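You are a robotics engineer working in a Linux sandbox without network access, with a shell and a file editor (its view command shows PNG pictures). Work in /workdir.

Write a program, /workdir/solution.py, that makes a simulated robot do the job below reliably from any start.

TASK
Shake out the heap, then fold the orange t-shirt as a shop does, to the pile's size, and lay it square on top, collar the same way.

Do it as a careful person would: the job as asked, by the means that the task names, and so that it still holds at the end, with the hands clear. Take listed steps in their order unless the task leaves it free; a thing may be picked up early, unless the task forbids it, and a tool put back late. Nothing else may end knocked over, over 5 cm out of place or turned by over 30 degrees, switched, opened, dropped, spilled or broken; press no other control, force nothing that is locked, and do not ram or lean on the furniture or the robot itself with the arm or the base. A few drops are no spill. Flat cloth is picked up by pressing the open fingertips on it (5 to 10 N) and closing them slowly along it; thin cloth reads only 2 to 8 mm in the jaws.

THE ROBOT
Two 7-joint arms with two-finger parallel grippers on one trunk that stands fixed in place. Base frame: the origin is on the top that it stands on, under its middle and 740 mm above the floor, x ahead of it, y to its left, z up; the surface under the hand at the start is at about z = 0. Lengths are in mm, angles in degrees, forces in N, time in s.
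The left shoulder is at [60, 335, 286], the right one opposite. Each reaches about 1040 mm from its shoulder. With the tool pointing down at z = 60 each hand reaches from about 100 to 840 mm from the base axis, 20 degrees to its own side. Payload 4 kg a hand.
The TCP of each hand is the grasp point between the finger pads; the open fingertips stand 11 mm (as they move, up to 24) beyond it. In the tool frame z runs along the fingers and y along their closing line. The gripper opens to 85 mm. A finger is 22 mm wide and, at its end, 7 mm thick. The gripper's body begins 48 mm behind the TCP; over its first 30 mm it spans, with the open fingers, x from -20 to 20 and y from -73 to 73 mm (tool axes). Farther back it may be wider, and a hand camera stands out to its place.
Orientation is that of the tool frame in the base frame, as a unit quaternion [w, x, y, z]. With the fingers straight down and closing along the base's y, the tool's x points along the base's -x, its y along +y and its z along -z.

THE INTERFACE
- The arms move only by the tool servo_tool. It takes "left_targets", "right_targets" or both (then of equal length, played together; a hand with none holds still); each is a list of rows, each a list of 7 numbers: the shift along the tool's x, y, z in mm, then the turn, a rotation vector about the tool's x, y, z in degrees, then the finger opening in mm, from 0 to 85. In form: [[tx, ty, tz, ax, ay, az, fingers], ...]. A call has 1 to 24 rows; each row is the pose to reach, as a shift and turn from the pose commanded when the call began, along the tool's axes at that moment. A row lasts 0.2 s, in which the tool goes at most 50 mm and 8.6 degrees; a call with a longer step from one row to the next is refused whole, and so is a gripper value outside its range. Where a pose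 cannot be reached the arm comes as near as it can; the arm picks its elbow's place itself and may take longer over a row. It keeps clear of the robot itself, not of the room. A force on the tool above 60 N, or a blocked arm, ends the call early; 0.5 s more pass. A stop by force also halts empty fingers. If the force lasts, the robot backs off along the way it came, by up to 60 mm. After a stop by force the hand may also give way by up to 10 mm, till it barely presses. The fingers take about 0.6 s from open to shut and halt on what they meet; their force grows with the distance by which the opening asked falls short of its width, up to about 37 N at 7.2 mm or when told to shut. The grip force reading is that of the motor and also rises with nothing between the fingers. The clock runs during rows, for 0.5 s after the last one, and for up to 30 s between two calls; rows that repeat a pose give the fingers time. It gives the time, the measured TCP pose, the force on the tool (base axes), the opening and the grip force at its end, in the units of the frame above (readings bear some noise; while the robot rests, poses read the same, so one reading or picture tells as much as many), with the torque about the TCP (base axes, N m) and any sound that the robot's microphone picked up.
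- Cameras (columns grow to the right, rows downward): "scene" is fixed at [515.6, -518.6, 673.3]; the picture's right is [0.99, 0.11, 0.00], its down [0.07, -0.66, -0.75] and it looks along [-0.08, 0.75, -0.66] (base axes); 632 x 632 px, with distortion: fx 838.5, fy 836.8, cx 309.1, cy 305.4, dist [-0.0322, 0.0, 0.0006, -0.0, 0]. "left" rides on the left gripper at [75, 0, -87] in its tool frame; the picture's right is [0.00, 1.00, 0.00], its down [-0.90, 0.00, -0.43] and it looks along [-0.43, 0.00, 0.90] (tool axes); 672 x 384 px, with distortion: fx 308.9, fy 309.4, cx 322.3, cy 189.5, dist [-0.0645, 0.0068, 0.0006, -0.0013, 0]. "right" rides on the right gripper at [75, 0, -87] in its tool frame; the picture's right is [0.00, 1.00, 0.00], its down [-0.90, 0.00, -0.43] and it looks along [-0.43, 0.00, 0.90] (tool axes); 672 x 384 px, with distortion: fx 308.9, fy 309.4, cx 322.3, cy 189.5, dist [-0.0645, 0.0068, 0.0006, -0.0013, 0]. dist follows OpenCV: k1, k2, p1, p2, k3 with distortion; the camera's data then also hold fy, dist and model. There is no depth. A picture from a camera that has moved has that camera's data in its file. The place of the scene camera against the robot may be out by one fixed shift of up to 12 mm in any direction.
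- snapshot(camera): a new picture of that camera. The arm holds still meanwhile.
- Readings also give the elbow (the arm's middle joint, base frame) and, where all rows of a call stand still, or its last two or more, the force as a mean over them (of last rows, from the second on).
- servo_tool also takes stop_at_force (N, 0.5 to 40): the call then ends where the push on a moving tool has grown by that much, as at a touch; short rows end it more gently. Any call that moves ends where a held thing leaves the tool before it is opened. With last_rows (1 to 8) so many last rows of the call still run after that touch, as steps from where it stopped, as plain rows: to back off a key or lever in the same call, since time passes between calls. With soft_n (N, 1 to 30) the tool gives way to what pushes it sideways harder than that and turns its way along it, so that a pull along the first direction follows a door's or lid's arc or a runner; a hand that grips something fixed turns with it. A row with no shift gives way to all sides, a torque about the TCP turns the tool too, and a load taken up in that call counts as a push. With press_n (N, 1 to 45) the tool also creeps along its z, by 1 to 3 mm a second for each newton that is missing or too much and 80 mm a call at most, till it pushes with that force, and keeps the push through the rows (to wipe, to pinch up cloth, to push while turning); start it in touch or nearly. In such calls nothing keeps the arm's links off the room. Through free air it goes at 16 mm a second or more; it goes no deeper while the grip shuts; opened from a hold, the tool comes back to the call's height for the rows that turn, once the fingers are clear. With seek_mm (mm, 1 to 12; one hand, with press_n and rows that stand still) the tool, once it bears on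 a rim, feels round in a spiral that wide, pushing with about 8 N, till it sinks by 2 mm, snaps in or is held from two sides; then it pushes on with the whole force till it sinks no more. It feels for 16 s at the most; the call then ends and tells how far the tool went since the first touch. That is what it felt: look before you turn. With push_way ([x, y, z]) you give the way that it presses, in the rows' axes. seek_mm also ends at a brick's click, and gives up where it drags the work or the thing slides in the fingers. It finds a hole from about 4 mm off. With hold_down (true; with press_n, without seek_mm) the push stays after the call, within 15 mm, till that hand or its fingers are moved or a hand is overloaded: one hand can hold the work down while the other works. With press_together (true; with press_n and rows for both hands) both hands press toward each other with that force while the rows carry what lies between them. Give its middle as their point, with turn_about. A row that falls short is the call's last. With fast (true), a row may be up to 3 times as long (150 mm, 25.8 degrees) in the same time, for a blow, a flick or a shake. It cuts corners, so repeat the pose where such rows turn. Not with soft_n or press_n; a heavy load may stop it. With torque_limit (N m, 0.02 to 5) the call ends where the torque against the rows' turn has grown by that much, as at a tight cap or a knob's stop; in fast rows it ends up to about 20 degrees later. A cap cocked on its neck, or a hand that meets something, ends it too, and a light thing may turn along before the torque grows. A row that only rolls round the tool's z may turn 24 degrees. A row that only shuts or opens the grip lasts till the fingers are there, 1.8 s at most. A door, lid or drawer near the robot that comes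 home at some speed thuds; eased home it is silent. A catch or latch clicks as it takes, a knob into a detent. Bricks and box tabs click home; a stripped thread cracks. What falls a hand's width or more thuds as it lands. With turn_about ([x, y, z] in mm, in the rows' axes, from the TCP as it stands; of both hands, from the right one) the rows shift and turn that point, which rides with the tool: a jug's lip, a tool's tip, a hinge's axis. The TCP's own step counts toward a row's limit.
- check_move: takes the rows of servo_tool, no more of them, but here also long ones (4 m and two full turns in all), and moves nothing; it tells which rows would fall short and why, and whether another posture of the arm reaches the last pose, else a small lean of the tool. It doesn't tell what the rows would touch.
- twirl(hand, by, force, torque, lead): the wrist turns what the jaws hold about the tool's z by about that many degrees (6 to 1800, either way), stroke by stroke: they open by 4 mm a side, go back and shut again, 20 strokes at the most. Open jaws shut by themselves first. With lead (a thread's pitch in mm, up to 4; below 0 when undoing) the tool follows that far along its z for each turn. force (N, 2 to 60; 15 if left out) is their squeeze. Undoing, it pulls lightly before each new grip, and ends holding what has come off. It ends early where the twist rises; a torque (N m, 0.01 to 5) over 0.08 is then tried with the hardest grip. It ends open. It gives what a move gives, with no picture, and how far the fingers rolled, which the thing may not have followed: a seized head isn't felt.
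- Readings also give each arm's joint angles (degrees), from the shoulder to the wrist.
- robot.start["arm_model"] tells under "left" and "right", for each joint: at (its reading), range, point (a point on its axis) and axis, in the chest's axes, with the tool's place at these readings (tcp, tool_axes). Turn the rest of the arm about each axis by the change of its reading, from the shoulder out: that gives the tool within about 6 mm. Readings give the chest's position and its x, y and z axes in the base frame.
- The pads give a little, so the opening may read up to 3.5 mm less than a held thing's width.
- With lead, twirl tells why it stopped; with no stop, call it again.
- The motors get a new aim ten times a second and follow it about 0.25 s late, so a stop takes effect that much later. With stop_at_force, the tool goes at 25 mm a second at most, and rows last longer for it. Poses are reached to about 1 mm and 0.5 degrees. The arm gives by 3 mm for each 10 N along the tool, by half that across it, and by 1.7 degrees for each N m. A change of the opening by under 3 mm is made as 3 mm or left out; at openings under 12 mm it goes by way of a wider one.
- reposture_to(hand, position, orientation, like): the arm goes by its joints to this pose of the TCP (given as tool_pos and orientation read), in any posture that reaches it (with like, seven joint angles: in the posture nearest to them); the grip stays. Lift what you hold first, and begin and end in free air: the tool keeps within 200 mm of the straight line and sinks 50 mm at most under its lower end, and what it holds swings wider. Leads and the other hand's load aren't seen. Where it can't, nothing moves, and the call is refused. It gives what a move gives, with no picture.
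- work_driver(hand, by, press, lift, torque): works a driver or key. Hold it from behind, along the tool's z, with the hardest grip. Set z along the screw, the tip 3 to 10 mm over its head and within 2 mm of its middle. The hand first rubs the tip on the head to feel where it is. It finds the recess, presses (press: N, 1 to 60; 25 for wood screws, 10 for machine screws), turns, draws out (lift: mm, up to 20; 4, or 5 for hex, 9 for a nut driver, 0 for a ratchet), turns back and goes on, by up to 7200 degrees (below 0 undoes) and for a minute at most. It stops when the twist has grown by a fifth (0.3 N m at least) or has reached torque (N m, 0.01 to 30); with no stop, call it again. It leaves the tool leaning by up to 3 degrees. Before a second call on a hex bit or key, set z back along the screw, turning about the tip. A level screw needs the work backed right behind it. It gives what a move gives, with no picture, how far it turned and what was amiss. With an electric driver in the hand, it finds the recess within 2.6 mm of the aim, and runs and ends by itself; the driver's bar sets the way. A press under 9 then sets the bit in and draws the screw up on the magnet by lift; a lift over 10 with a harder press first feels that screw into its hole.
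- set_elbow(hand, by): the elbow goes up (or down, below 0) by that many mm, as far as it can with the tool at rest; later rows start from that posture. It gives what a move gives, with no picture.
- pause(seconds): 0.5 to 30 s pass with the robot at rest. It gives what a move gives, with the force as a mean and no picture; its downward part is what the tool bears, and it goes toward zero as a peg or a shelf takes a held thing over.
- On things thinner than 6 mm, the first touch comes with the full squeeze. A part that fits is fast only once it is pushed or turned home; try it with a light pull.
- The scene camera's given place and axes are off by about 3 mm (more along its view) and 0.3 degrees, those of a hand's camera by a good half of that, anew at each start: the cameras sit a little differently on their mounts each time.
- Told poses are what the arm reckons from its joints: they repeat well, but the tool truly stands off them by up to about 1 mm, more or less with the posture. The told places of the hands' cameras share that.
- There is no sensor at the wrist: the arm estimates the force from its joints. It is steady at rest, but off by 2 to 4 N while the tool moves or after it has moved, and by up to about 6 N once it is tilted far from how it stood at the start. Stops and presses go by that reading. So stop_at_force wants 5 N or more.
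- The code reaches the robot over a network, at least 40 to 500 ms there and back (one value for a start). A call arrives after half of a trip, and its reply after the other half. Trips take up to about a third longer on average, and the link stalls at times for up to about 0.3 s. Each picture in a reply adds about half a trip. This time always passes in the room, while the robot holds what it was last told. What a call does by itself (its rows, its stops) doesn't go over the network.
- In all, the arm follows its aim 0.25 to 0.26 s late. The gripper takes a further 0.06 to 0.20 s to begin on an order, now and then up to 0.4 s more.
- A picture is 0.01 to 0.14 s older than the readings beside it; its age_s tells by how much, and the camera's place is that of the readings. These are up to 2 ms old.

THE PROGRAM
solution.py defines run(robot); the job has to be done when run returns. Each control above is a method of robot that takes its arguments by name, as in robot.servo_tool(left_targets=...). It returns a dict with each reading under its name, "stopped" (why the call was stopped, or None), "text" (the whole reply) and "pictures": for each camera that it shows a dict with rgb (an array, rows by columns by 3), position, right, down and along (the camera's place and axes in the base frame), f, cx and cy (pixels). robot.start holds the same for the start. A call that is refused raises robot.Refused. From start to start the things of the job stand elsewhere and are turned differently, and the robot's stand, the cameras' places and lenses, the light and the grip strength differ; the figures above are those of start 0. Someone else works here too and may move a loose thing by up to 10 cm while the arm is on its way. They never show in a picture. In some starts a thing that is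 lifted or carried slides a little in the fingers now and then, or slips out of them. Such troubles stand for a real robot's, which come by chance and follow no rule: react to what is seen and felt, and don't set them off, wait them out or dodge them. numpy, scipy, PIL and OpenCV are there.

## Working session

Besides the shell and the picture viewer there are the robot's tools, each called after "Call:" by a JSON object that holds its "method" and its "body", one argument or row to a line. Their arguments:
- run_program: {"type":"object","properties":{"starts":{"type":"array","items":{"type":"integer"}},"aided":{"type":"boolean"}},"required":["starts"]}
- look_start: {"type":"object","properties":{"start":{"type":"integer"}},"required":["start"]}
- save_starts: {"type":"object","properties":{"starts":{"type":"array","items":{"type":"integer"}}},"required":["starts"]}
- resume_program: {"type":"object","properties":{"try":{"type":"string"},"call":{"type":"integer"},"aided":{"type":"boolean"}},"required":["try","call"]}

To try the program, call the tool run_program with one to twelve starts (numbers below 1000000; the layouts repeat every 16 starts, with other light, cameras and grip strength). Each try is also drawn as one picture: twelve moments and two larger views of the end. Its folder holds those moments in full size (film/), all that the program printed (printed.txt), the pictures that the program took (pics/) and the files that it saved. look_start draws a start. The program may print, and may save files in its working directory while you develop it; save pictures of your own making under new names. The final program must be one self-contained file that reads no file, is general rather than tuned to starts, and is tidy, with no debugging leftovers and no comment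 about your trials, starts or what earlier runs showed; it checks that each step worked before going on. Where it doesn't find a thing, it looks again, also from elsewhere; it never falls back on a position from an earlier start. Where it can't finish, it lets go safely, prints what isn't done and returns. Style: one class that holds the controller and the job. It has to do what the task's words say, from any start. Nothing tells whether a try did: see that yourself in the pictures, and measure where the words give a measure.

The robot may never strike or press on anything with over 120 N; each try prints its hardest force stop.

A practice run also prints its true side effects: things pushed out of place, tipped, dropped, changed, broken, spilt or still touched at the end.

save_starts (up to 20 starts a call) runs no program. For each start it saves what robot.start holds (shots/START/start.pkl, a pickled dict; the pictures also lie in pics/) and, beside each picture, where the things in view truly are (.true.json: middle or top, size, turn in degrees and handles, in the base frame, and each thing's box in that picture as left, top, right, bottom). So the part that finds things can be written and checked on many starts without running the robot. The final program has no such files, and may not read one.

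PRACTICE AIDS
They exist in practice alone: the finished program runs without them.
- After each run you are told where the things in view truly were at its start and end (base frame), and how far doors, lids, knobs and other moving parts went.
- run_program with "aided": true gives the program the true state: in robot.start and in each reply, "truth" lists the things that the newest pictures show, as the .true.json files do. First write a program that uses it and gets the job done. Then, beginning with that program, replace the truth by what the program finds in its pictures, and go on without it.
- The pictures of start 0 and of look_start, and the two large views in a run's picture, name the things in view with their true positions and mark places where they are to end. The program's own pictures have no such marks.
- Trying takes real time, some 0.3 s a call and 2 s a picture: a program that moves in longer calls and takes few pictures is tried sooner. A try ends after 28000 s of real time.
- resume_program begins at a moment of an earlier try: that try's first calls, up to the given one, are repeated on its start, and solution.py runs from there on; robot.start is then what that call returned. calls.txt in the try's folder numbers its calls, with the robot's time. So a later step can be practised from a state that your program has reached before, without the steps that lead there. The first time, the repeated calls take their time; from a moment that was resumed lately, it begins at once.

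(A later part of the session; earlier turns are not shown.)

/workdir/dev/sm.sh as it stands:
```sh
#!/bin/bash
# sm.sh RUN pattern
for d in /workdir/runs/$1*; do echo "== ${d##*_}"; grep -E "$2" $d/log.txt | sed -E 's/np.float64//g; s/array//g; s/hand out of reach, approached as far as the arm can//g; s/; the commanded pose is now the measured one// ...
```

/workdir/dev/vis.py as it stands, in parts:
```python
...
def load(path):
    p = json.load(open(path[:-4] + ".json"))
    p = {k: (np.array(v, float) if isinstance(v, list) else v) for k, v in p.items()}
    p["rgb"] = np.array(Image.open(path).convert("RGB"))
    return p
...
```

Call:
{"method": "run_program", "body": {
  "starts": [48,49,50,51,52,53,54,55,56,58,59,61],
  "aided": true
}}

```text
start 48: the program ran to its end; ended at 163 s after 72 calls; force stops 0; side effects: none; picture: runs/011_start48/film.png
truly, at the start (base frame, mm): orange t-shirt middle [576.0, -36.0, 32.0], its own corners (two of the hem, then the upper outer ends) [[497.0, -30.0, 1.0], [570.0, -32.0, 1.0], [611.0, -141.0, 1.0], [532.0, 48.0, 1.0]], the middle of its top edge [656.0, -70.0, 5.0], 21% lying open; yellow plug middle [436.0, 276.0, 6.0], turned -179.0 degrees; yellow plug middle [394.0, 276.0, 6.0], turned -1.0 degrees; blue plug middle [361.0, 276.0, 6.0], turned -179.0 degrees; blue plug middle [319.0, 276.0, 6.0], turned -1.0 degrees; black plug middle [286.0, 276.0, 6.0], turned -179.0 degrees; yellow lead middle [415.0, 358.0, 3.0]; blue lead middle [340.0, 358.0, 3.0]; folded orange t-shirt middle [269.0, -360.0, 31.0], turned -57.0 degrees; folded orange t-shirt middle [274.0, -355.0, 10.0], turned -60.0 degrees; black lead middle [265.0, 358.0, 3.0]; red plug middle [169.0, 276.0, 6.0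], turned -1.0 degrees; red lead middle [190.0, 358.0, 3.0]
truly, at the end (base frame, mm): orange t-shirt middle [250.0, -365.0, 56.0], its own corners (two of the hem, then the upper outer ends) [[324.0, -286.0, 45.0], [346.0, -346.0, 46.0], [216.0, -373.0, 53.0], [240.0, -401.0, 59.0]], the middle of its top edge [342.0, -296.0, 49.0], 27% lying open; folded orange t-shirt middle [269.0, -360.0, 31.0], turned -57.0 degrees; folded orange t-shirt middle [274.0, -355.0, 10.0], turned -60.0 degrees

start 49: the program ran to its end; ended at 141 s after 66 calls; force stops 0; side effects: club tee is still touched; picture: runs/011_start49/film.png
truly, at the start (base frame, mm): orange t-shirt middle [531.0, -15.0, 32.0], its own corners (two of the hem, then the upper outer ends) [[452.0, -10.0, 1.0], [525.0, -11.0, 1.0], [568.0, -119.0, 1.0], [486.0, 68.0, 1.0]], the middle of its top edge [612.0, -47.0, 5.0], 21% lying open; folded orange t-shirt middle [360.0, -370.0, 31.0], turned -71.0 degrees; folded orange t-shirt middle [369.0, -360.0, 10.0], turned -73.0 degrees; yellow plug middle [436.0, 276.0, 6.0], turned -179.0 degrees; yellow plug middle [394.0, 276.0, 6.0], turned -1.0 degrees; blue plug middle [361.0, 276.0, 6.0], turned -179.0 degrees; blue plug middle [319.0, 276.0, 6.0], turned -1.0 degrees; black plug middle [286.0, 276.0, 6.0], turned -179.0 degrees; yellow lead middle [415.0, 358.0, 3.0]; blue lead middle [340.0, 358.0, 3.0]; black lead middle [265.0, 358.0, 3.0]
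truly, at the end (base frame, mm): orange t-shirt middle [322.0, -374.0, 174.0], its own corners (two of the hem, then the upper outer ends) [[401.0, -281.0, 189.0], [433.0, -386.0, 196.0], [307.0, -377.0, 135.0], [320.0, -383.0, 154.0]], the middle of its top edge [376.0, -366.0, 202.0], 25% lying open; folded orange t-shirt middle [360.0, -370.0, 31.0], turned -71.0 degrees; green plug middle [399.0, -646.0, 6.0], turned -180.0 degrees; green plug middle [441.0, -646.0, 6.0], turned 0.0 degrees; white plug middle [469.0, -646.0, 6.0], turned -180.0 degrees; white plug middle [511.0, -646.0, 6.0], turned 0.0 degrees; duster middle [250.0, -703.0, 17.0], its own corners [[194.0, -683.0, 3.0], [227.0, -771.0, 3.0], [353.0, -780.0, 3.0], [266.0, -552.0, 7.0]], 46% lying open; green lead middle [420.0, -727.0, 3.0]

start 50: the program ran to its end; ended at 159 s after 72 calls; force stops 0; side effects: none; picture: runs/011_start50/film.png
truly, at the start (base frame, mm): orange t-shirt middle [597.0, 95.0, 32.0], its own corners (two of the hem, then the upper outer ends) [[520.0, 117.0, 1.0], [592.0, 100.0, 1.0], [611.0, -15.0, 1.0], [570.0, 186.0, 1.0]], the middle of its top edge [669.0, 46.0, 5.0], 21% lying open; yellow plug middle [486.0, 326.0, 6.0], turned -179.0 degrees; yellow plug middle [444.0, 326.0, 6.0], turned -1.0 degrees; blue plug middle [411.0, 326.0, 6.0], turned -179.0 degrees; blue plug middle [369.0, 326.0, 6.0], turned -1.0 degrees; black plug middle [336.0, 326.0, 6.0], turned -179.0 degrees; yellow lead middle [465.0, 408.0, 3.0]; folded orange t-shirt middle [346.0, -325.0, 31.0], turned -81.0 degrees; folded orange t-shirt middle [357.0, -314.0, 10.0], turned -84.0 degrees; blue lead middle [390.0, 408.0, 3.0]; black plug middle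 [294.0, 326.0, 6.0], turned -1.0 degrees; red plug middle [261.0, 326.0, 6.0], turned -179.0 degrees; black lead middle [315.0, 408.0, 3.0]; red plug middle [219.0, 326.0, 6.0], turned -1.0 degrees; red lead middle [240.0, 408.0, 3.0]
truly, at the end (base frame, mm): orange t-shirt middle [313.0, -319.0, 55.0], its own corners (two of the hem, then the upper outer ends) [[412.0, -250.0, 45.0], [398.0, -440.0, 41.0], [336.0, -324.0, 57.0], [324.0, -342.0, 54.0]], the middle of its top edge [410.0, -354.0, 56.0], 29% lying open; folded orange t-shirt middle [346.0, -325.0, 31.0], turned -81.0 degrees; folded orange t-shirt middle [357.0, -314.0, 10.0], turned -84.0 degrees

start 51: the program ran to its end; ended at 130 s after 66 calls; force stops 0; side effects: club tee is still touched; picture: runs/011_start51/film.png
truly, at the start (base frame, mm): orange t-shirt middle [562.0, -40.0, 32.0], its own corners (two of the hem, then the upper outer ends) [[483.0, -28.0, 1.0], [556.0, -35.0, 1.0], [590.0, -147.0, 1.0], [523.0, 47.0, 1.0]], the middle of its top edge [639.0, -78.0, 5.0], 21% lying open; yellow plug middle [436.0, 276.0, 6.0], turned -179.0 degrees; yellow plug middle [394.0, 276.0, 6.0], turned -1.0 degrees; blue plug middle [361.0, 276.0, 6.0], turned -179.0 degrees; blue plug middle [319.0, 276.0, 6.0], turned -1.0 degrees; black plug middle [286.0, 276.0, 6.0], turned -179.0 degrees; yellow lead middle [415.0, 358.0, 3.0]; folded orange t-shirt middle [427.0, -438.0, 31.0], turned -86.0 degrees; black plug middle [244.0, 276.0, 6.0], turned -1.0 degrees; blue lead middle [340.0, 358.0, 3.0]; folded orange t-shirt middle [439.0, -431.0, 10.0], turned -88.0 degrees; red plug middle [211.0, 276.0, 6.0], turned -179.0 degrees; black lead middle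 [265.0, 358.0, 3.0]
truly, at the end (base frame, mm): orange t-shirt middle [395.0, -423.0, 176.0], its own corners (two of the hem, then the upper outer ends) [[468.0, -365.0, 211.0], [474.0, -466.0, 215.0], [394.0, -407.0, 153.0], [396.0, -447.0, 160.0]], the middle of its top edge [486.0, -423.0, 215.0], 19% lying open; folded orange t-shirt middle [427.0, -438.0, 31.0], turned -86.0 degrees; folded orange t-shirt middle [439.0, -431.0, 10.0], turned -88.0 degrees; green plug middle [399.0, -646.0, 6.0], turned -180.0 degrees; green plug middle [441.0, -646.0, 6.0], turned 0.0 degrees; white plug middle [469.0, -646.0, 6.0], turned -180.0 degrees; white plug middle [511.0, -646.0, 6.0], turned 0.0 degrees; green lead middle [420.0, -728.0, 3.0]; white lead middle [490.0, -728.0, 3.0]; duster middle [249.0, -703.0, 17.0], its own corners [[194.0, -683.0, 3.0], [226.0, -771.0, 3.0], [353.0, -780.0, 3.0], [265.0, -552.0, 7.0]], 46% lying open

start 52: the program ran to its end; ended at 119 s after 55 calls; force stops 0; side effects: none; picture: runs/011_start52/film.png
truly, at the start (base frame, mm): orange t-shirt middle [557.0, -21.0, 32.0], its own corners (two of the hem, then the upper outer ends) [[478.0, -21.0, 1.0], [551.0, -17.0, 1.0], [602.0, -122.0, 1.0], [506.0, 59.0, 1.0]], the middle of its top edge [640.0, -48.0, 5.0], 21% lying open; yellow plug middle [436.0, 276.0, 6.0], turned -179.0 degrees; yellow plug middle [394.0, 276.0, 6.0], turned -1.0 degrees; blue plug middle [361.0, 276.0, 6.0], turned -179.0 degrees; blue plug middle [319.0, 276.0, 6.0], turned -1.0 degrees; black plug middle [286.0, 276.0, 6.0], turned -179.0 degrees; yellow lead middle [415.0, 358.0, 3.0]; black plug middle [244.0, 276.0, 6.0], turned -1.0 degrees; blue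 lead middle [340.0, 358.0, 3.0]; red plug middle [211.0, 276.0, 6.0], turned -179.0 degrees; black lead middle [265.0, 358.0, 3.0]; red plug middle [169.0, 276.0, 6.0], turned -1.0 degrees; folded orange t-shirt middle [298.0, -408.0, 31.0], turned -95.0 degrees; folded orange t-shirt middle [308.0, -409.0, 10.0], turned -97.0 degrees
truly, at the end (base frame, mm): orange t-shirt middle [384.0, -5.0, 8.0], its own corners (two of the hem, then the upper outer ends) [[522.0, 133.0, 5.0], [590.0, -81.0, 5.0], [328.0, 23.0, 21.0], [305.0, -28.0, 11.0]], the middle of its top edge [182.0, -16.0, 2.0], 55% lying open; red plug middle [211.0, 276.0, 6.0], turned -179.0 degrees; black plug middle [244.0, 276.0, 6.0], turned -1.0 degrees; red plug middle [169.0, 276.0, 6.0], turned -1.0 degrees; black plug middle [286.0, 276.0, 6.0], turned -179.0 degrees; blue plug middle [319.0, 276.0, 6.0], turned -1.0 degrees; blue plug middle [361.0, 276.0, 6.0], turned -179.0 degrees; yellow plug middle [394.0, 276.0, 6.0], turned -1.0 degrees; red lead middle [190.0, 358.0, 3.0]; black lead middle [265.0, 358.0, 3.0]; yellow plug middle [436.0, 276.0, 6.0], turned -179.0 degrees; blue lead middle [340.0, 358.0, 3.0]; yellow lead middle [415.0, 358.0, 3.0]

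start 53: the program ran to its end; ended at 148 s after 75 calls; force stops 0; side effects: none; picture: runs/011_start53/film.png
truly, at the start (base frame, mm): orange t-shirt middle [561.0, 62.0, 32.0], its own corners (two of the hem, then the upper outer ends) [[481.0, 55.0, 1.0], [554.0, 66.0, 1.0], [614.0, -35.0, 1.0], [503.0, 137.0, 1.0]], the middle of its top edge [645.0, 43.0, 5.0], 21% lying open; yellow plug middle [436.0, 276.0, 6.0], turned -179.0 degrees; yellow plug middle [394.0, 276.0, 6.0], turned -1.0 degrees; blue plug middle [361.0, 276.0, 6.0], turned -179.0 degrees; blue plug middle [319.0, 276.0, 6.0], turned -1.0 degrees; black plug middle [286.0, 276.0, 6.0], turned -179.0 degrees; yellow lead middle [415.0, 358.0, 3.0]; blue lead middle [340.0, 358.0, 3.0]; black plug middle [244.0, 276.0, 6.0], turned -1.0 degrees; red plug middle [211.0, 276.0, 6.0], turned -179.0 degrees; black lead middle [265.0, 358.0, 3.0]; folded orange t-shirt middle [435.0, -417.0, 31.0], turned -105.0 degrees; red plug middle [169.0, 276.0, 6.0], turned -1.0 degrees; folded orange t-shirt middle [444.0, -417.0, 10.0], turned -107.0 degrees; red lead middle [190.0, 358.0, 3.0]
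truly, at the end (base frame, mm): orange t-shirt middle [420.0, -407.0, 59.0], its own corners (two of the hem, then the upper outer ends) [[527.0, -384.0, 46.0], [476.0, -537.0, 48.0], [408.0, -405.0, 52.0], [396.0, -401.0, 80.0]], the middle of its top edge [488.0, -420.0, 74.0], 28% lying open; folded orange t-shirt middle [435.0, -417.0, 31.0], turned -105.0 degrees; folded orange t-shirt middle [444.0, -417.0, 10.0], turned -107.0 degrees

start 54: the program ran to its end; ended at 133 s after 65 calls; force stops 0; side effects: none; picture: runs/011_start54/film.png
truly, at the start (base frame, mm): orange t-shirt middle [513.0, -63.0, 32.0], its own corners (two of the hem, then the upper outer ends) [[439.0, -92.0, 1.0], [506.0, -62.0, 1.0], [590.0, -143.0, 1.0], [437.0, -7.0, 1.0]], the middle of its top edge [600.0, -59.0, 5.0], 21% lying open; yellow plug middle [436.0, 226.0, 6.0], turned -179.0 degrees; yellow plug middle [394.0, 226.0, 6.0], turned -1.0 degrees; blue plug middle [361.0, 226.0, 6.0], turned -179.0 degrees; blue plug middle [319.0, 226.0, 6.0], turned -1.0 degrees; yellow lead middle [415.0, 308.0, 3.0]; black plug middle [286.0, 226.0, 6.0], turned -179.0 degrees; blue lead middle [340.0, 308.0, 3.0]; black plug middle [244.0, 226.0, 6.0], turned -1.0 degrees; black lead middle [265.0, 308.0, 3.0]; red plug middle [211.0, 226.0, 6.0], turned -179.0 degrees; folded orange t-shirt middle [288.0, -421.0, 31.0], turned -65.0 degrees; red lead middle [190.0, 308.0, 3.0]; folded orange t-shirt middle [295.0, -415.0, 10.0], turned -68.0 degrees
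truly, at the end (base frame, mm): orange t-shirt middle [264.0, -421.0, 63.0], its own corners (two of the hem, then the upper outer ends) [[360.0, -324.0, 68.0], [405.0, -382.0, 41.0], [278.0, -474.0, 58.0], [149.0, -374.0, 1.0]], the middle of its top edge [370.0, -384.0, 80.0], 24% lying open; folded orange t-shirt middle [288.0, -421.0, 31.0], turned -65.0 degrees; folded orange t-shirt middle [295.0, -415.0, 10.0], turned -68.0 degrees

start 55: the program ran to its end; ended at 166 s after 75 calls; force stops 0; side effects: none; picture: runs/011_start55/film.png
truly, at the start (base frame, mm): orange t-shirt middle [602.0, 296.0, 32.0], its own corners (two of the hem, then the upper outer ends) [[526.0, 273.0, 1.0], [594.0, 297.0, 1.0], [673.0, 211.0, 1.0], [530.0, 358.0, 1.0]], the middle of its top edge [689.0, 293.0, 5.0], 21% lying open; yellow plug middle [486.0, 526.0, 6.0], turned -179.0 degrees; yellow plug middle [444.0, 526.0, 6.0], turned -1.0 degrees; blue plug middle [411.0, 526.0, 6.0], turned -179.0 degrees; blue plug middle [369.0, 526.0, 6.0], turned -1.0 degrees; yellow lead middle [465.0, 608.0, 3.0]; black plug middle [336.0, 526.0, 6.0], turned -179.0 degrees; blue lead middle [390.0, 608.0, 3.0]; black lead middle [315.0, 608.0, 3.0]; folded orange t-shirt middle [319.0, -172.0, 31.0], turned -100.0 degrees; folded orange t-shirt middle [329.0, -175.0, 10.0], turned -102.0 degrees
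truly, at the end (base frame, mm): orange t-shirt middle [351.0, -141.0, 55.0], its own corners (two of the hem, then the upper outer ends) [[357.0, -131.0, 64.0], [352.0, -234.0, 66.0], [322.0, -153.0, 63.0], [393.0, -172.0, 59.0]], the middle of its top edge [343.0, -53.0, 30.0], 28% lying open; folded orange t-shirt middle [319.0, -172.0, 31.0], turned -100.0 degrees; folded orange t-shirt middle [329.0, -175.0, 10.0], turned -102.0 degrees

start 56: the program ran to its end; ended at 48 s after 23 calls; force stops 0; side effects: none; picture: runs/011_start56/film.png
truly, at the start (base frame, mm): orange t-shirt middle [470.0, 251.0, 32.0], its own corners (two of the hem, then the upper outer ends) [[393.0, 229.0, 1.0], [463.0, 253.0, 1.0], [540.0, 165.0, 1.0], [399.0, 314.0, 1.0]], the middle of its top edge [557.0, 247.0, 5.0], 20% lying open; yellow plug middle [336.0, 476.0, 6.0], turned -179.0 degrees; folded orange t-shirt middle [310.0, -152.0, 31.0], turned -110.0 degrees; yellow plug middle [294.0, 476.0, 6.0], turned -1.0 degrees; folded orange t-shirt middle [319.0, -149.0, 10.0], turned -113.0 degrees; blue plug middle [261.0, 476.0, 6.0], turned -179.0 degrees; yellow lead middle [315.0, 558.0, 3.0]; blue lead middle [240.0, 558.0, 3.0]
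truly, at the end (base frame, mm): orange t-shirt middle [416.0, 233.0, 9.0], its own corners (two of the hem, then the upper outer ends) [[264.0, 403.0, 6.0], [232.0, 92.0, 4.0], [490.0, 2.0, 1.0], [484.0, 405.0, 27.0]], the middle of its top edge [387.0, 216.0, 2.0], 63% lying open; blue plug middle [261.0, 476.0, 6.0], turned -179.0 degrees; yellow plug middle [294.0, 476.0, 6.0], turned -1.0 degrees; blue plug middle [219.0, 476.0, 6.0], turned -1.0 degrees; yellow plug middle [336.0, 476.0, 6.0], turned -179.0 degrees; black plug middle [186.0, 476.0, 6.0], turned -179.0 degrees; black plug middle [144.0, 476.0, 6.0], turned -1.0 degrees; blue lead middle [240.0, 558.0, 3.0]; yellow lead middle [315.0, 558.0, 3.0]; red plug middle [111.0, 476.0, 6.0], turned -179.0 degrees; black lead middle [165.0, 558.0, 3.0]; red plug middle [69.0, 476.0, 6.0], turned -1.0 degrees; red lead middle [90.0, 558.0, 3.0]; folded orange t-shirt middle [319.0, -149.0, 10.0], turned -113.0 degrees

start 58: the program ran to its end; ended at 123 s after 53 calls; force stops 0; side effects: none; picture: runs/011_start58/film.png
truly, at the start (base frame, mm): orange t-shirt middle [466.0, 149.0, 32.0], its own corners (two of the hem, then the upper outer ends) [[389.0, 168.0, 1.0], [461.0, 154.0, 1.0], [485.0, 40.0, 1.0], [436.0, 239.0, 1.0]], the middle of its top edge [540.0, 103.0, 5.0], 21% lying open; yellow plug middle [386.0, 426.0, 6.0], turned -179.0 degrees; yellow lead middle [365.0, 508.0, 3.0]; yellow plug middle [344.0, 426.0, 6.0], turned -1.0 degrees; folded orange t-shirt middle [331.0, -203.0, 31.0], turned -73.0 degrees; blue plug middle [311.0, 426.0, 6.0], turned -179.0 degrees; folded orange t-shirt middle [341.0, -192.0, 10.0], turned -76.0 degrees;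 blue plug middle [269.0, 426.0, 6.0], turned -1.0 degrees; black plug middle [236.0, 426.0, 6.0], turned -179.0 degrees; black lead middle [215.0, 508.0, 3.0]; black plug middle [194.0, 426.0, 6.0], turned -1.0 degrees
truly, at the end (base frame, mm): orange t-shirt middle [477.0, 134.0, 7.0], its own corners (two of the hem, then the upper outer ends) [[582.0, 383.0, 16.0], [374.0, 180.0, 20.0], [611.0, -78.0, 12.0], [282.0, 232.0, 1.0]], the middle of its top edge [378.0, -9.0, 2.0], 65% lying open; yellow plug middle [386.0, 426.0, 6.0], turned -179.0 degrees; yellow plug middle [344.0, 426.0, 6.0], turned -1.0 degrees; yellow lead middle [365.0, 508.0, 3.0]; blue plug middle [311.0, 426.0, 6.0], turned -179.0 degrees; folded orange t-shirt middle [341.0, -192.0, 10.0], turned -76.0 degrees; folded orange t-shirt middle [331.0, -203.0, 31.0], turned -73.0 degrees; blue plug middle [269.0, 426.0, 6.0], turned -1.0 degrees; blue lead middle [290.0, 508.0, 3.0]; black plug middle [236.0, 426.0, 6.0], turned -179.0 degrees; black plug middle [194.0, 426.0, 6.0], turned -1.0 degrees; black lead middle [215.0, 508.0, 3.0]; red plug middle [161.0, 426.0, 6.0], turned -179.0 degrees

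start 59: the program ran to its end; ended at 138 s after 66 calls; force stops 0; side effects: club tee is still touched; picture: runs/011_start59/film.png
truly, at the start (base frame, mm): orange t-shirt middle [603.0, -19.0, 32.0], its own corners (two of the hem, then the upper outer ends) [[531.0, -52.0, 1.0], [596.0, -18.0, 1.0], [686.0, -93.0, 1.0], [524.0, 33.0, 1.0]], the middle of its top edge [690.0, -10.0, 5.0], 20% lying open; folded orange t-shirt middle [463.0, -404.0, 31.0], turned -95.0 degrees; folded orange t-shirt middle [473.0, -406.0, 10.0], turned -98.0 degrees; blue plug middle [369.0, 226.0, 6.0], turned -1.0 degrees; black plug middle [336.0, 226.0, 6.0], turned -179.0 degrees; blue plug middle [411.0, 226.0, 6.0], turned -179.0 degrees; black plug middle [294.0, 226.0, 6.0], turned -1.0 degrees; yellow plug middle [444.0, 226.0, 6.0], turned -1.0 degrees; red plug middle [261.0, 226.0, 6.0], turned -179.0 degrees; yellow plug middle [486.0, 226.0, 6.0], turned -179.0 degrees; red plug middle [219.0, 226.0, 6.0], turned -1.0 degrees; blue lead middle [390.0, 308.0, 3.0]; black lead middle [315.0, 308.0, 3.0]; yellow lead middle [465.0, 308.0, 3.0]; red lead middle [240.0, 308.0, 3.0]
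truly, at the end (base frame, mm): orange t-shirt middle [407.0, -335.0, 98.0], its own corners (two of the hem, then the upper outer ends) [[442.0, -347.0, 276.0], [430.0, -441.0, 288.0], [386.0, -304.0, 76.0], [373.0, -301.0, 36.0]], the middle of its top edge [394.0, -290.0, 5.0], 24% lying open; folded orange t-shirt middle [463.0, -404.0, 31.0], turned -95.0 degrees; folded orange t-shirt middle [473.0, -406.0, 10.0], turned -98.0 degrees

start 61: the program ran to its end; ended at 151 s after 72 calls; force stops 0; side effects: none; picture: runs/011_start61/film.png
truly, at the start (base frame, mm): orange t-shirt middle [574.0, 130.0, 32.0], its own corners (two of the hem, then the upper outer ends) [[494.0, 134.0, 1.0], [568.0, 134.0, 1.0], [613.0, 26.0, 1.0], [527.0, 212.0, 1.0]], the middle of its top edge [655.0, 99.0, 5.0], 21% lying open; yellow plug middle [486.0, 426.0, 6.0], turned -179.0 degrees; yellow plug middle [444.0, 426.0, 6.0], turned -1.0 degrees; blue plug middle [411.0, 426.0, 6.0], turned -179.0 degrees; blue plug middle [369.0, 426.0, 6.0], turned -1.0 degrees; yellow lead middle [465.0, 508.0, 3.0]; black plug middle [336.0, 426.0, 6.0], turned -179.0 degrees; blue lead middle [390.0, 508.0, 3.0]; black plug middle [294.0, 426.0, 6.0], turned -1.0 degrees; black lead middle [315.0, 508.0, 3.0]; folded orange t-shirt middle [433.0, -255.0, 31.0], turned -55.0 degrees; red plug middle [261.0, 426.0, 6.0], turned -179.0 degrees; folded orange t-shirt middle [438.0, -250.0, 10.0], turned -57.0 degrees; red plug middle [219.0, 426.0, 6.0], turned -1.0 degrees; red lead middle [240.0, 508.0, 3.0]
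truly, at the end (base frame, mm): orange t-shirt middle [405.0, -207.0, 50.0], its own corners (two of the hem, then the upper outer ends) [[486.0, -154.0, 68.0], [543.0, -241.0, 70.0], [389.0, -173.0, 53.0], [370.0, -162.0, 35.0]], the middle of its top edge [397.0, -161.0, 10.0], 29% lying open; folded orange t-shirt middle [433.0, -255.0, 31.0], turned -55.0 degrees
```

```bash
cd /workdir/dev && ./sm.sh 011 "STOP|Error|^strip|^packet|^hem " 230; python stage.py 011 packet,final 6
```

```text
bash: ./sm.sh: Permission denied
```

View /tmp/v.png

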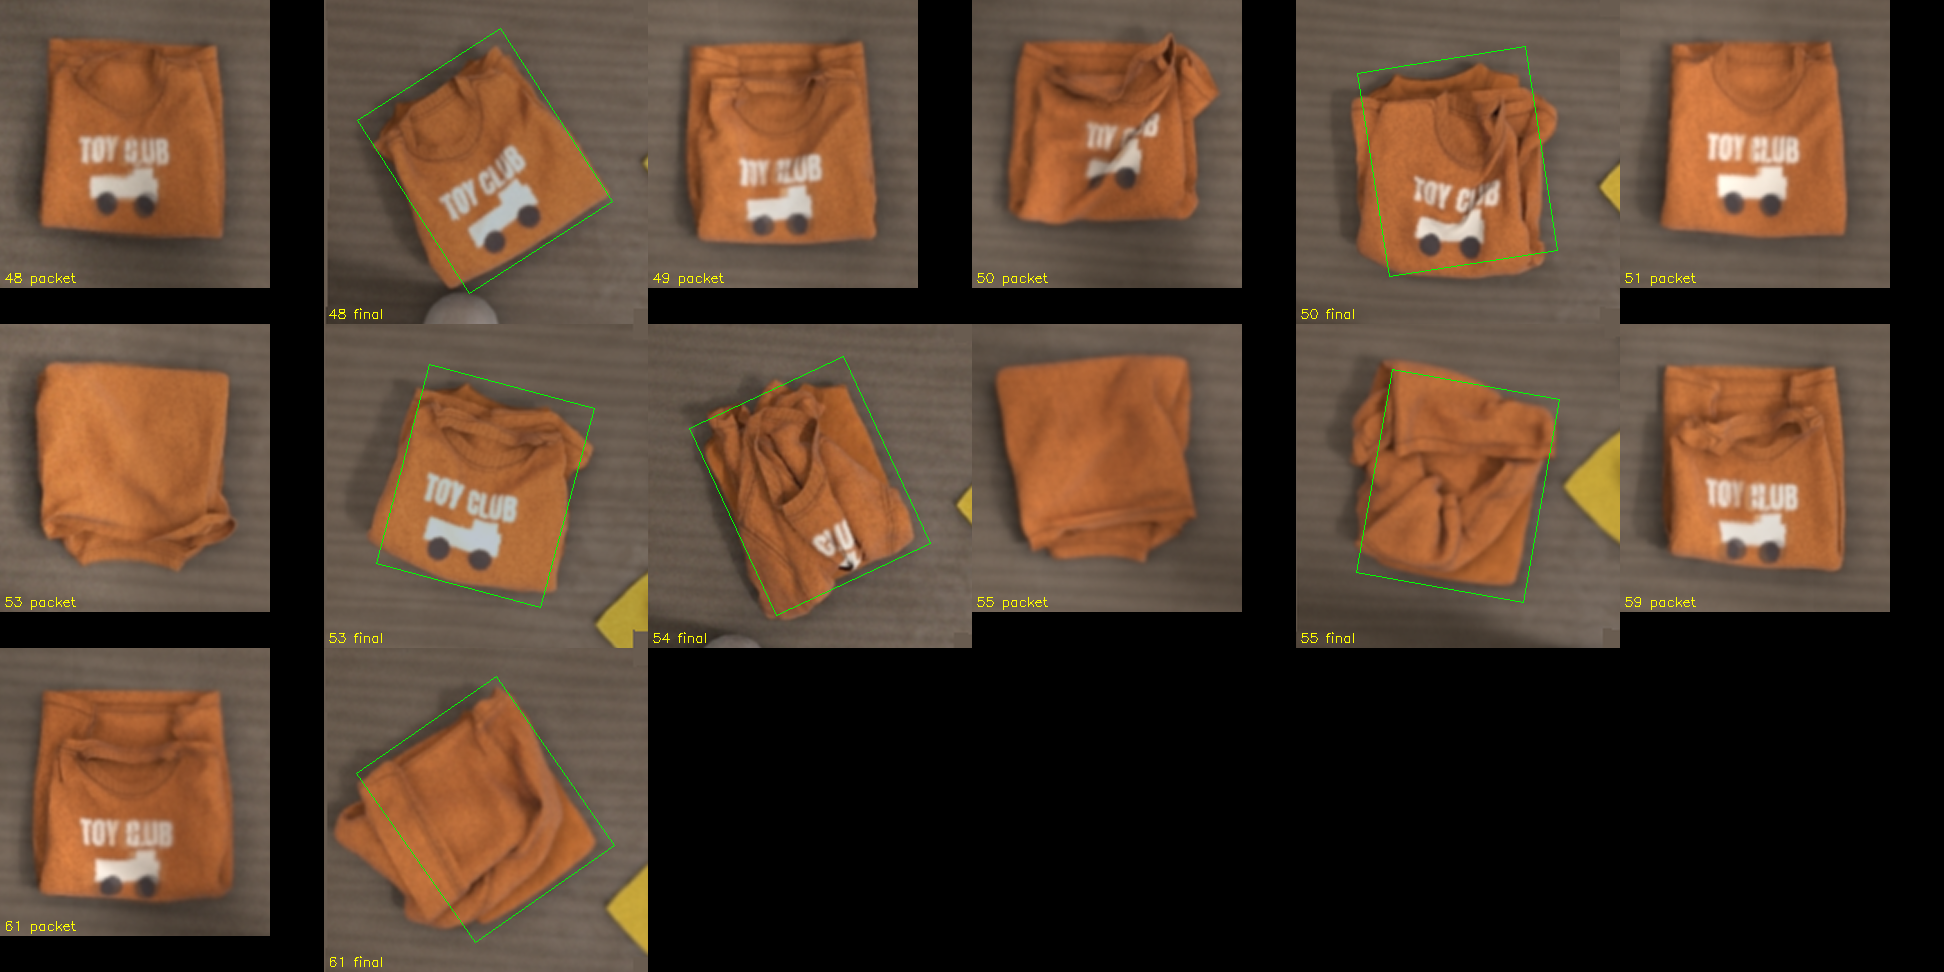

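```bash
cd /workdir/dev && bash sm.sh 011 "STOP|Error|^strip|^packet|^hem " 250
```

```text
== start48
hem None 28240 [ 656. -109.3 -42.1] 208.72163772824143 135.8682418681911
hem (([350. , 35. , 177.8]), (155.11608556174951)) 95008 [629. 7.9 -8.9] 293.312677495043 320.02222743351956
hem (([602. , 20. , 0.8]), (148.0135128966271)) 137736 [610.2 12.2 -1.5] 441.14162155333645 308.2582252663361
strip [609.7 14.8 -0.4] 435.46021395070744 192.0350803985924 [[95.0, 93.0], [97.0, 95.0], [94.0, 98.0], [93.0, 91.0], [87.0, 85.0]]
packet [503.9 14.1 -3.4] [215.7 205.3] 0.9325352993768279
== start49
hem None 28076 [607. -90.8 -43.8] 214.44363408224953 135.83957431329043
hem (([338. , 13. , 178.4]), (147.05441169852742)) 94124 [636.4 -0.8 -5.9] 314.6176391364415 322.3256435536228
hem (([596. , -4. , 2.4]), (146.12323566086263)) 133484 [602.6 -7.7 1.2] 438.15039399141506 306.182404428013
strip [603.9 -4.2 2.9] 434.78167783644113 192.35944267361876 [[95.0, 95.0], [99.0, 97.0], [94.0, 98.0], [93.0, 91.0], [86.0, 84.0]]
packet [495. -9. 0.] [220. 212.] 0.9291595197255574
#66 [141.2] servo stack n=15 | 311,-282,225 F2,-1,-1 w5.3 E11,23,570 J71,-29,57,-70 | 357,-447,225 F1,1,1 w6.1 E244,-296,663 J113,-41,81,100 STOP left : row 12 (row 12: the arm would meet the other arm; short by 16.0 mm and 1.0 degrees)
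 raise RuntimeError(trouble)
RuntimeError: left 
== start50
hem None 28080 [672.9 35. -37.7] 191.69396274045533 168.61785522541157
hem (([ 332. , 10. , -171.7]), (151.6047492659778)) 100104 [631.8 50.3 7. ] 319.4323359276981 318.1951697438198
hem (([602. , 39. , -3.1]), (147.2175261305528)) 128612 [611.3 38.7 -4.6] 439.05797603399526 290.068581012674
strip [610.7 36.8 -4.8] 428.997598012664 184.94330307624784 [[104.0, 107.0], [101.0, 94.0], [93.0, 90.0], [85.0, 88.0], [78.0, 83.0]]
packet [516.8 39.9 2.5] [202.7 237.5] 0.8378989570632127
== start51
hem None 28376 [ 634.9 -115.8 -44.5] 208.39753458004802 136.7069432901009
hem (([344. , 13. , 178.5]), (149.05368160498418)) 94980 [626.2 -3.1 -5.6] 289.20203809984395 320.25676043628846
hem (([603., -3., 2.]), (145.08618128546908)) 140972 [607.9 -11.4 0.1] 440.04179128848324 308.01193282495694
strip [607.9 -13.5 0.2] 434.1017387076732 191.01637572209776 [[90.0, 86.0], [96.0, 94.0], [92.0, 98.0], [94.0, 92.0], [90.0, 88.0]]
packet [502. -13. 0.] [214. 204.] 0.9244090159428258
#66 [130.5] servo stack n=16 | 399,-350,242 F0,-2,2 w6.4 E142,3,538 J44,-21,65,-60 | 408,-496,242 F-1,-2,2 w4.4 E310,-298,623 J104,-52,91,91 STOP left : row 13 (row 13: the arm would meet the other arm; short by 11.0 mm and 0.0 degrees) STOP right : 
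 raise RuntimeError(trouble)
RuntimeError: left 
== start52
hem None 28784 [637.5 -91.4 -41.7] 214.31052178491333 143.67318980464137
hem (([ 305. , -31. , -174.4]), (153.73353570382747)) 98164 [607.7 9.6 7.5] 316.911482579992 324.0217938129487
hem (([579. , -4. , -0.4]), (158.00316452527144)) 135424 [582.4 -9. -0.9] 413.5466412766869 314.05636146029406
strip [582. 1.2 0.8] 408.77326671165036 206.0619299913601 [[113.0, 109.0], [96.0, 106.0], [104.0, 107.0], [99.0, 97.0], [90.0, 82.0]]
 raise RuntimeError("a shoulder was missed")
RuntimeError: a shoulder was missed
== start53
hem None 28056 [645.4 -8.2 -39. ] 218.83051482305618 145.84299353610453
hem (([354. , 24. , 173.8]), (148.86235252742716)) 90928 [ 632.5 -109.3 -47.4] 335.0691182853677 326.62842560436945
hem (([599. , -5. , -0.4]), (145.00344823486094)) 133184 [602.1 -11.7 -0.2] 439.91230385242045 306.0176943700427
strip [600.4 -20.9 -1.5] 429.58570244071484 197.19435056595677 [[95.0, 98.0], [101.0, 90.0], [98.0, 102.0], [95.0, 97.0], [90.0, 88.0]]
packet [401.2 -15.7 2.9] [232.7 216. ] 0.8549263016563377
== start54
hem None 26760 [ 613. -113.1 -25.2] 223.22113657784058 138.70960903840694
hem (([355., -20., 178.]), (146.08559134972896)) 90792 [647.6 -63. -18. ] 317.49337471353294 313.5380000603761
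hem (([603. , -40. , 1.2]), (140.03213916812098)) 129972 [606.3 -42.3 0.7] 442.9577993854493 300.1030868262495
strip [605.6 -38.3 2. ] 439.49531683608 188.1999773220855 [[91.0, 91.0], [96.0, 96.0], [97.0, 95.0], [83.0, 89.0], [87.0, 79.0]]
== start55
hem None 28696 [702. 238.8 -29.5] 230.48829060464504 147.2637132037238
hem (([ 314. , 178. , -175.5]), (152.47294842036735)) 100160 [622.1 208.2 5.2] 321.7428651304719 320.0143512682664
hem (([603. , 207. , 1.2]), (149.03019828209315)) 136244 [608.6 201.1 0.7] 440.29088314092814 308.0257307564334
strip [607.4 207.4 2.5] 437.6538644815134 201.50654677771922 [[92.0, 97.0], [103.0, 99.0], [107.0, 105.0], [98.0, 98.0], [89.0, 90.0]]
packet [398.8 209.5 2.4] [227.5 216.2] 0.8536651446658704
== start56
hem None 28356 [565. 190.1 -30.9] 228.05589290889307 144.44865911050158
hem (([246., 249., 174.]), (151.8453160291749)) 91588 [509.1 52.8 -63.9] 372.9741317811814 279.22310100468724
#23 [48.0] servo shake_out/spread_by_hem/pinch n=5 | 268,388,83 F0,1,0 w32.4 E255,298,658 J138,-42,43,176 | 236,113,66 F1,-1,1 w32.4 E88,-56,604 J100,-18,42,30 STOP left : row 1 (row 1: joint 1, 7 at its end ; short by 15.0 mm and 0.0 degrees)
 raise RuntimeError(trouble)
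RuntimeError: left 
== start58
hem None 28320 [538.2 78.6 -43.7] 202.9305427583563 151.26275647539666
hem None 95176 [569.8 161.4 7.1] 317.35480690283504 316.4904210049132
hem None 94000 [587.3 127.3 7.4] 285.54805908499594 384.7592944760767
hem None 97212 [553.5 353.1 77.3] 355.2842917704611 229.14661279325318
 raise RuntimeError("the shirt did not come to lie open")
RuntimeError: the shirt did not come to lie open
== start59
hem None 28096 [705. -65.7 -23.6] 228.4470842972408 144.20405110803358
hem (([ 310. , -79. , -176.2]), (151.33076356114773)) 92084 [612.1 -57. 2.1] 312.0638262979407 316.00240244841655
hem (([596. , -42. , 0.8]), (148.0135128966271)) 138596 [601.8 -47.2 0.3] 440.08839160033483 308.0423161332067
strip [601.7 -46.6 0.6] 428.36187890352045 193.05460086667443 [[97.0, 93.0], [98.0, 98.0], [95.0, 97.0], [90.0, 88.0], [85.0, 85.0]]
packet [491. -48. 0.] [224. 202.] 0.7825318246110325
#66 [137.7] servo stack n=14 | 442,-309,284 F2,-2,-1 w4.3 E230,46,546 J34,-23,77,45 | 431,-473,286 F0,1,-1 w4.3 E309,-252,616 J90,-43,97,-26 STOP left : row 11 (row 11: the arm would meet the other arm; short by 15.0 mm and 0.0 degrees)
 raise RuntimeError(trouble)
RuntimeError: left 
== start61
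hem None 28300 [650.4 55.3 -42.6] 215.26771213994166 136.95254140621677
hem (([ 316. , 56. , -174.7]), (152.64337522473747)) 98660 [619.8 102.4 9.3] 316.0260555143341 321.1498254550603
hem (([599. , 93. , -0.4]), (143.0034964607509)) 137132 [602.2 87.1 0.3] 442.4658666417829 308.0410084806625
strip [604.4 88.4 1.2] 437.33701589804804 201.14196790937197 [[98.0, 94.0], [104.0, 104.0], [102.0, 104.0], [96.0, 96.0], [93.0, 85.0]]
packet [489. 88. 0.] [236. 222.] 0.8203542525576424
```

View /workdir/runs/011_start48/film.png

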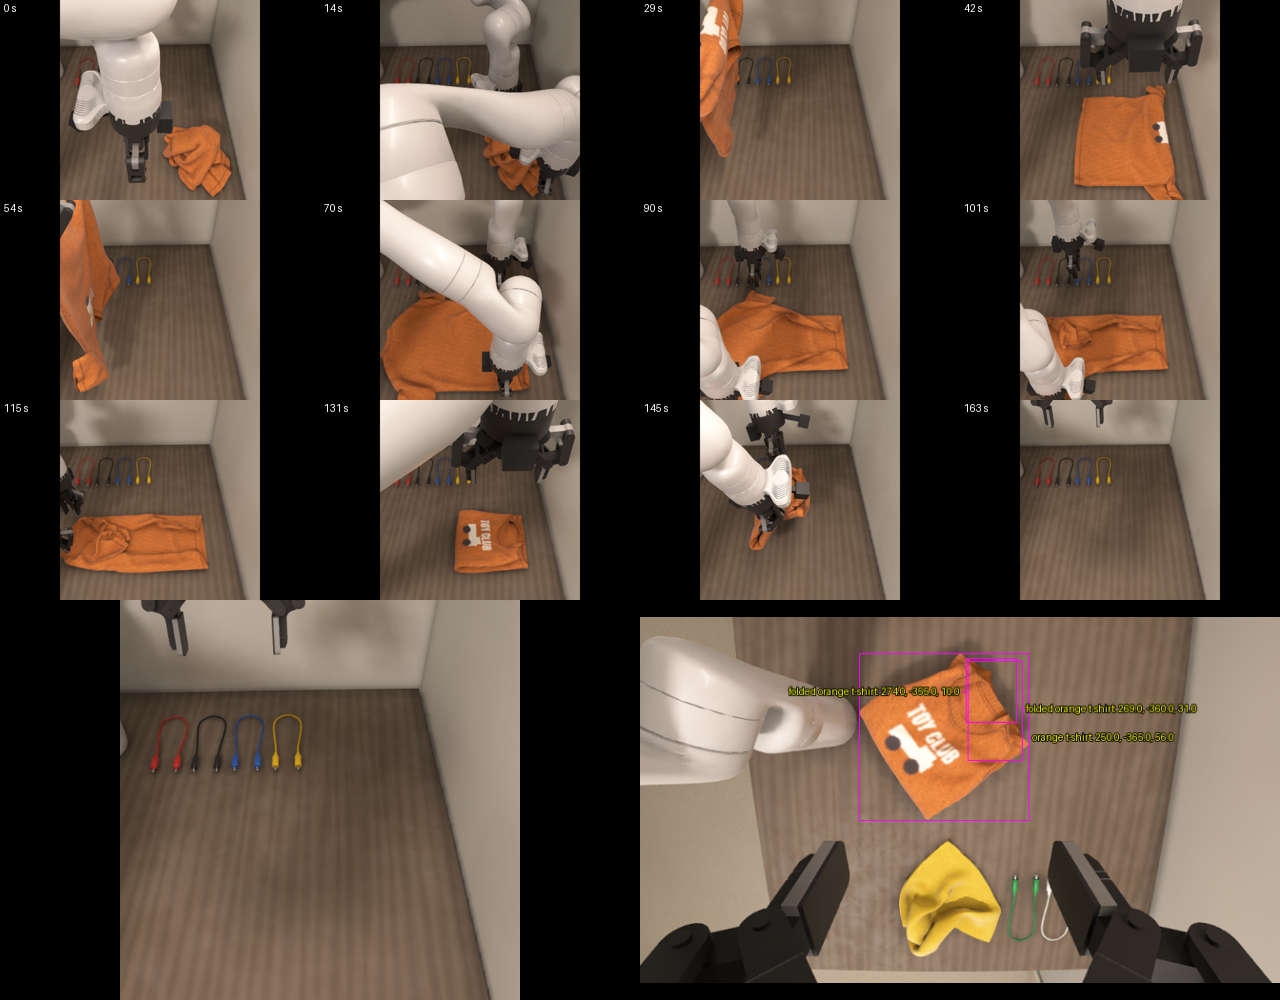

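```bash
cd /workdir/dev && cat kin.py; python - <<'E'
import pickle,numpy as np
np.set_printoptions(precision=2,suppress=True)
s=pickle.load(open('/workdir/shots/0/start.pkl','rb'))
for h in ('left','right'):
    m=s['arm_model'][h]
    for k,v in m.items(): print(h,k,np.array(v).tolist())
E
grep -E "stack|packet|truth" /workdir/runs/011_start48/log.txt | tail -22 | cut -c1-260; tail -8 /workdir/runs/011_start48/calls.txt | cut -c1-200
```

```text
import pickle, numpy as np
from scipy.spatial.transform import Rotation as Rot
from scipy.optimize import least_squares
from base import ori
M = pickle.load(open('/workdir/shots/0/start.pkl','rb'))['arm_model']
def fk(h, q):
    m = M[h]; R = np.eye(3); t = np.zeros(3); pts = []
    for a, p, ax, qq in zip(m['at'], m['point'], m['axis'], q):
        p = np.array(p); pts.append(R @ p + t + [0,0,286])
        r = Rot.from_rotvec(np.array(ax) * np.radians(qq - a)).as_matrix()
        t = t + R @ (p - r @ p); R = R @ r
    return R @ m['tcp'] + t + [0,0,286], R @ np.array(m['tool_axes']).T, pts
def ik(h, p, r, q0=None):
    q0 = np.array(M[h]['at']) if q0 is None else q0
    def f(q):
        P, R, pts = fk(h, q)
        return np.r_[P - p, 300 * Rot.from_matrix(R @ r.as_matrix().T).as_rotvec(), 0.002 * (q - q0)[:6], 0.003*(710-pts[3][2])]
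    rg = np.array(M[h]['range']).T.copy(); rg[:, 6] = [-400, 400]
    s = least_squares(f, q0, bounds=rg)
    return s.x, np.linalg.norm(s.fun[:6])
if __name__ == "__main__":
    for h, p, o in [('left',[300,150,500],(0,0)),('left',[300,150,600],(0,0)),('left',[400,250,550],(0,0)),('left',[400,250,650],(0,30)),('right',[400,-250,550],(0,0)),('right',[611,-141,10],(0,0)),('right',[611,-141,10],(90,0)),('right',[611,-141,10],(-90,0)),('left',[532,48,10],(0,0)),('left',[532,48,10],(90,0)),
        ('left',[100,100,10],(0,0)),('right',[100,-100,10],(0,0)),('left',[0,100,10],(0,0)),('right',[0,-100,10],(0,0)),('right',[270,-400,50],(0,0)),('left',[350,-400,50],(0,0)),('left',[450,-300,50],(0,0)),('right',[500,350,10],(0,0)),('right',[400,450,10],(0,0)),('left',[400,550,10],(0,0))]:
        q, e = ik(h, np.array(p, float), ori(*o)); print(h, p, o, q.round(), round(e, 1))
left at [-3.37, 18.82, -40.79, 83.13, 12.28, 82.55, 142.51]
left range [[-175.0, 175.0], [-126.0, 126.0], [-175.0, 175.0], [2.0, 145.0], [-175.0, 175.0], [-117.0, 117.0], [-175.0, 175.0]]
left point [[60.0, 330.0, -128.3], [59.7, 335.4, 0.0], [127.1, 345.7, 199.2], [191.2, 344.7, 399.6], [351.5, 213.8, 374.0], [434.8, 149.8, 360.3], [434.7, 149.6, 192.9]]
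left axis [[0.0, 0.0, -1.0], [-0.0588, 0.9983, 0.0], [0.322, 0.019, 0.9465], [0.5728, 0.7922, -0.2107], [0.7869, -0.6034, -0.1293], [0.6085, 0.7936, 0.0002], [0.0004, -0.0001, -1.0]]
left slides [False, False, False, False, False, False, False]
left tcp [434.8, 149.6, 50.8]
left tool_axes [[-1.0, -0.0002, -0.0004], [-0.0002, 1.0, -0.0001], [0.0004, -0.0001, -1.0]]
right at [-25.96, 32.04, -64.12, 84.71, 28.97, 81.16, 141.02]
right range [[-175.0, 175.0], [-126.0, 126.0], [-175.0, 175.0], [2.0, 145.0], [-175.0, 175.0], [-117.0, 117.0], [-175.0, 175.0]]
right point [[60.0, -330.0, -128.3], [57.6, -334.8, 0.0], [155.2, -389.4, 178.4], [252.4, -433.6, 359.7], [409.2, -299.2, 331.0], [490.4, -233.1, 314.9], [490.6, -233.0, 147.4]]
right axis [[0.0, 0.0, 1.0], [0.4377, 0.8991, 0.0], [-0.477, 0.2322, -0.8477], [-0.4947, 0.7263, 0.4773], [-0.7674, -0.6228, 0.1524], [-0.6304, 0.7763, -0.0015], [-0.002, 0.0004, 1.0]]
right slides [False, False, False, False, False, False, False]
right tcp [490.9, -233.1, 5.4]
right tool_axes [[-1.0, -0.0017, -0.002], [-0.0017, 1.0, -0.0004], [0.002, -0.0004, -1.0]]
   truth {'centre': [576, -36, 32], 'corners': [[483, 28, 4], [607, -160, 9], [669, -94, 2], [519, 72, 3]], 'top_z': 111, 'own_corners': [[497, -30, 1], [570, -32, 1], [611, -141, 1], [532, 48, 1]], 'lies_open': 0.21, 'neck': [656, -70, 5]}
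   truth {'centre': [576, -36, 32], 'corners': [[483, 28, 4], [607, -160, 9], [669, -94, 2], [519, 72, 3]], 'top_z': 111, 'own_corners': [[497, -30, 1], [570, -32, 1], [611, -141, 1], [532, 48, 1]], 'lies_open': 0.21, 'neck': [656, -70, 5]}
   truth {'centre': [576, -36, 32], 'corners': [[483, 28, 4], [607, -160, 9], [669, -94, 2], [519, 72, 3]], 'top_z': 111, 'own_corners': [[497, -30, 1], [570, -32, 1], [611, -141, 1], [532, 48, 1]], 'lies_open': 0.21, 'neck': [656, -70, 5]}
   truth {'centre': [523, 33, 8], 'corners': [[349, 192, 2], [339, -119, 11], [629, -190, 4], [625, 234, 14]], 'top_z': 31, 'own_corners': [[349, 192, 2], [339, -119, 11], [600, -195, 7], [614, 216, 17]], 'lies_open': 0.66, 'neck': [499, 21, 1]}
   truth {'centre': [378, 20, 5], 'corners': [[257, -206, 5], [602, -132, 8], [595, 171, 14], [257, 223, 12]], 'top_z': 32, 'own_corners': [[584, 163, 24], [593, -131, 16], [257, -194, 8], [262, 211, 15]], 'lies_open': 0.92, 'neck': [175, 23, 2]}
   truth {'centre': [386, 21, 7], 'corners': [[169, -27, 3], [606, -78, 13], [611, 102, 2], [301, 227, 9]], 'top_z': 33, 'own_corners': [[586, 40, 9], [582, -29, 5], [304, -184, 8], [300, 215, 12]], 'lies_open': 0.73, 'neck': [182, 26, 3]}
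   truth {'centre': [385, 20, 8], 'corners': [[184, 78, 2], [188, -50, 9], [606, -77, 13], [610, 110, 11]], 'top_z': 39, 'own_corners': [[588, 45, 8], [582, -29, 5], [311, 40, 27], [298, 11, 7]], 'lies_open': 0.54, 'neck': [181, 27, 2]}
#57 [1470s t=131.4] servo stack/find_shirt/look n=10 | 500,167,461 F1,1,1 w85.1 E237,363,666 J52,10,103,60 | 499,-136,461 F1,-1,-1 w85.1 E356,-398,577 J50,54,117,32 
   truth {'centre': [488, 20, 14], 'corners': [[395, -81, 13], [607, -75, 5], [611, 110, 10], [405, 121, 25]], 'top_z': 41, 'own_corners': [[589, 45, 8], [581, -27, 5], [473, 31, 10], [482, -2, 18]], 'lies_open': 0.29, 'neck': [597, 22, 22]}
packet [503.9  14.1  -3.4] [215.7 205.3] 0.9325352993768279
#60 [1478s t=135.8] servo stack/pinch n=7 | 557,102,94 F0,1,0 w40.3 E307,169,586 J86,-29,54,4 | 548,-73,94 F-1,-1,-1 w39.5 E352,-281,585 J85,13,49,-38 
#61 [1491s t=137.6] servo stack/pinch n=5 | 558,101,28 F0,0,7 w40.9 E337,162,555 J88,-32,46,7 | 548,-73,28 F-1,-1,3 w40.0 E379,-268,553 J88,14,40,-39 
#62 [1528s t=139.9] servo stack/pinch n=7 | 558,88,30 F1,0,3 w6.4 E355,208,560 J90,-39,44,17 | 549,-58,30 F0,-2,3 w6.7 E390,-314,546 J91,11,33,-32 
#63 [1560s t=141.6] servo stack/pinch n=1 | 556,87,40 F1,0,-1 w5.9 E350,208,566 J90,-38,45,16 | 548,-57,40 F-1,-2,-2 w5.9 E386,-314,551 J91,10,34,-33 
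#64 [1605s t=145.0] servo stack n=9 | 424,95,258 F0,0,0 w5.9 E103,299,703 J114,-22,41,-6 | 417,-50,257 F0,1,-2 w5.9 E134,-325,700 J111,3,36,-43 
#66 [1674s t=150.2] servo stack n=18 | 157,-348,242 F2,1,0 w5.9 E153,34,570 J53,-33,73,-94 | 218,-475,242 F0,-1,-3 w5.9 E81,-368,704 J119,-14,76,102 
   truth {'centre': [161, -417, 177], 'corners': [[115, -327, 146], [161, -519, 116], [266, -438, 229], [161, -314, 199]], 'top_z': 254, 'own_corners': [[193, -364, 178], [232, -418, 198], [148, -406, 145], [153, -448, 156]], 'lies_open': 0.14, 'neck': [212, -
#69 [1728s t=155.4] servo stack n=13 | 267,-271,84 F-1,-1,2 w5.3 E101,27,574 J84,-14,34,-95 | 345,-393,85 F1,-3,-1 w4.8 E253,-409,651 J120,-16,47,70 
#70 [1741s t=158.0] servo stack/let_go n=5 | 259,-258,142 F0,0,0 w40.0 E89,59,606 J85,-12,40,-96 | 353,-405,143 F0,-2,-1 w40.0 E216,-395,671 J115,-13,58,67 
   truth {'centre': [250, -365, 56], 'corners': [[127, -321, 56], [233, -496, 52], [398, -372, 48], [286, -234, 52]], 'top_z': 87, 'own_corners': [[324, -286, 45], [346, -346, 46], [216, -373, 53], [240, -401, 59]], 'lies_open': 0.27, 'neck': [342, -296, 49]}
65 145.3 s snapshot
66 150.2 s servo_tool
67 150.5 s snapshot
68 151.0 s snapshot
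69 155.4 s servo_tool
70 158.0 s servo_tool
71 162.2 s servo_tool
72 162.5 s snapshot
```

```bash
cd /workdir/dev && python stage.py 011 hem:1,hem:2,cuffs,strip 8 48,50,52,53,58,61
```

```text
(no output)
```

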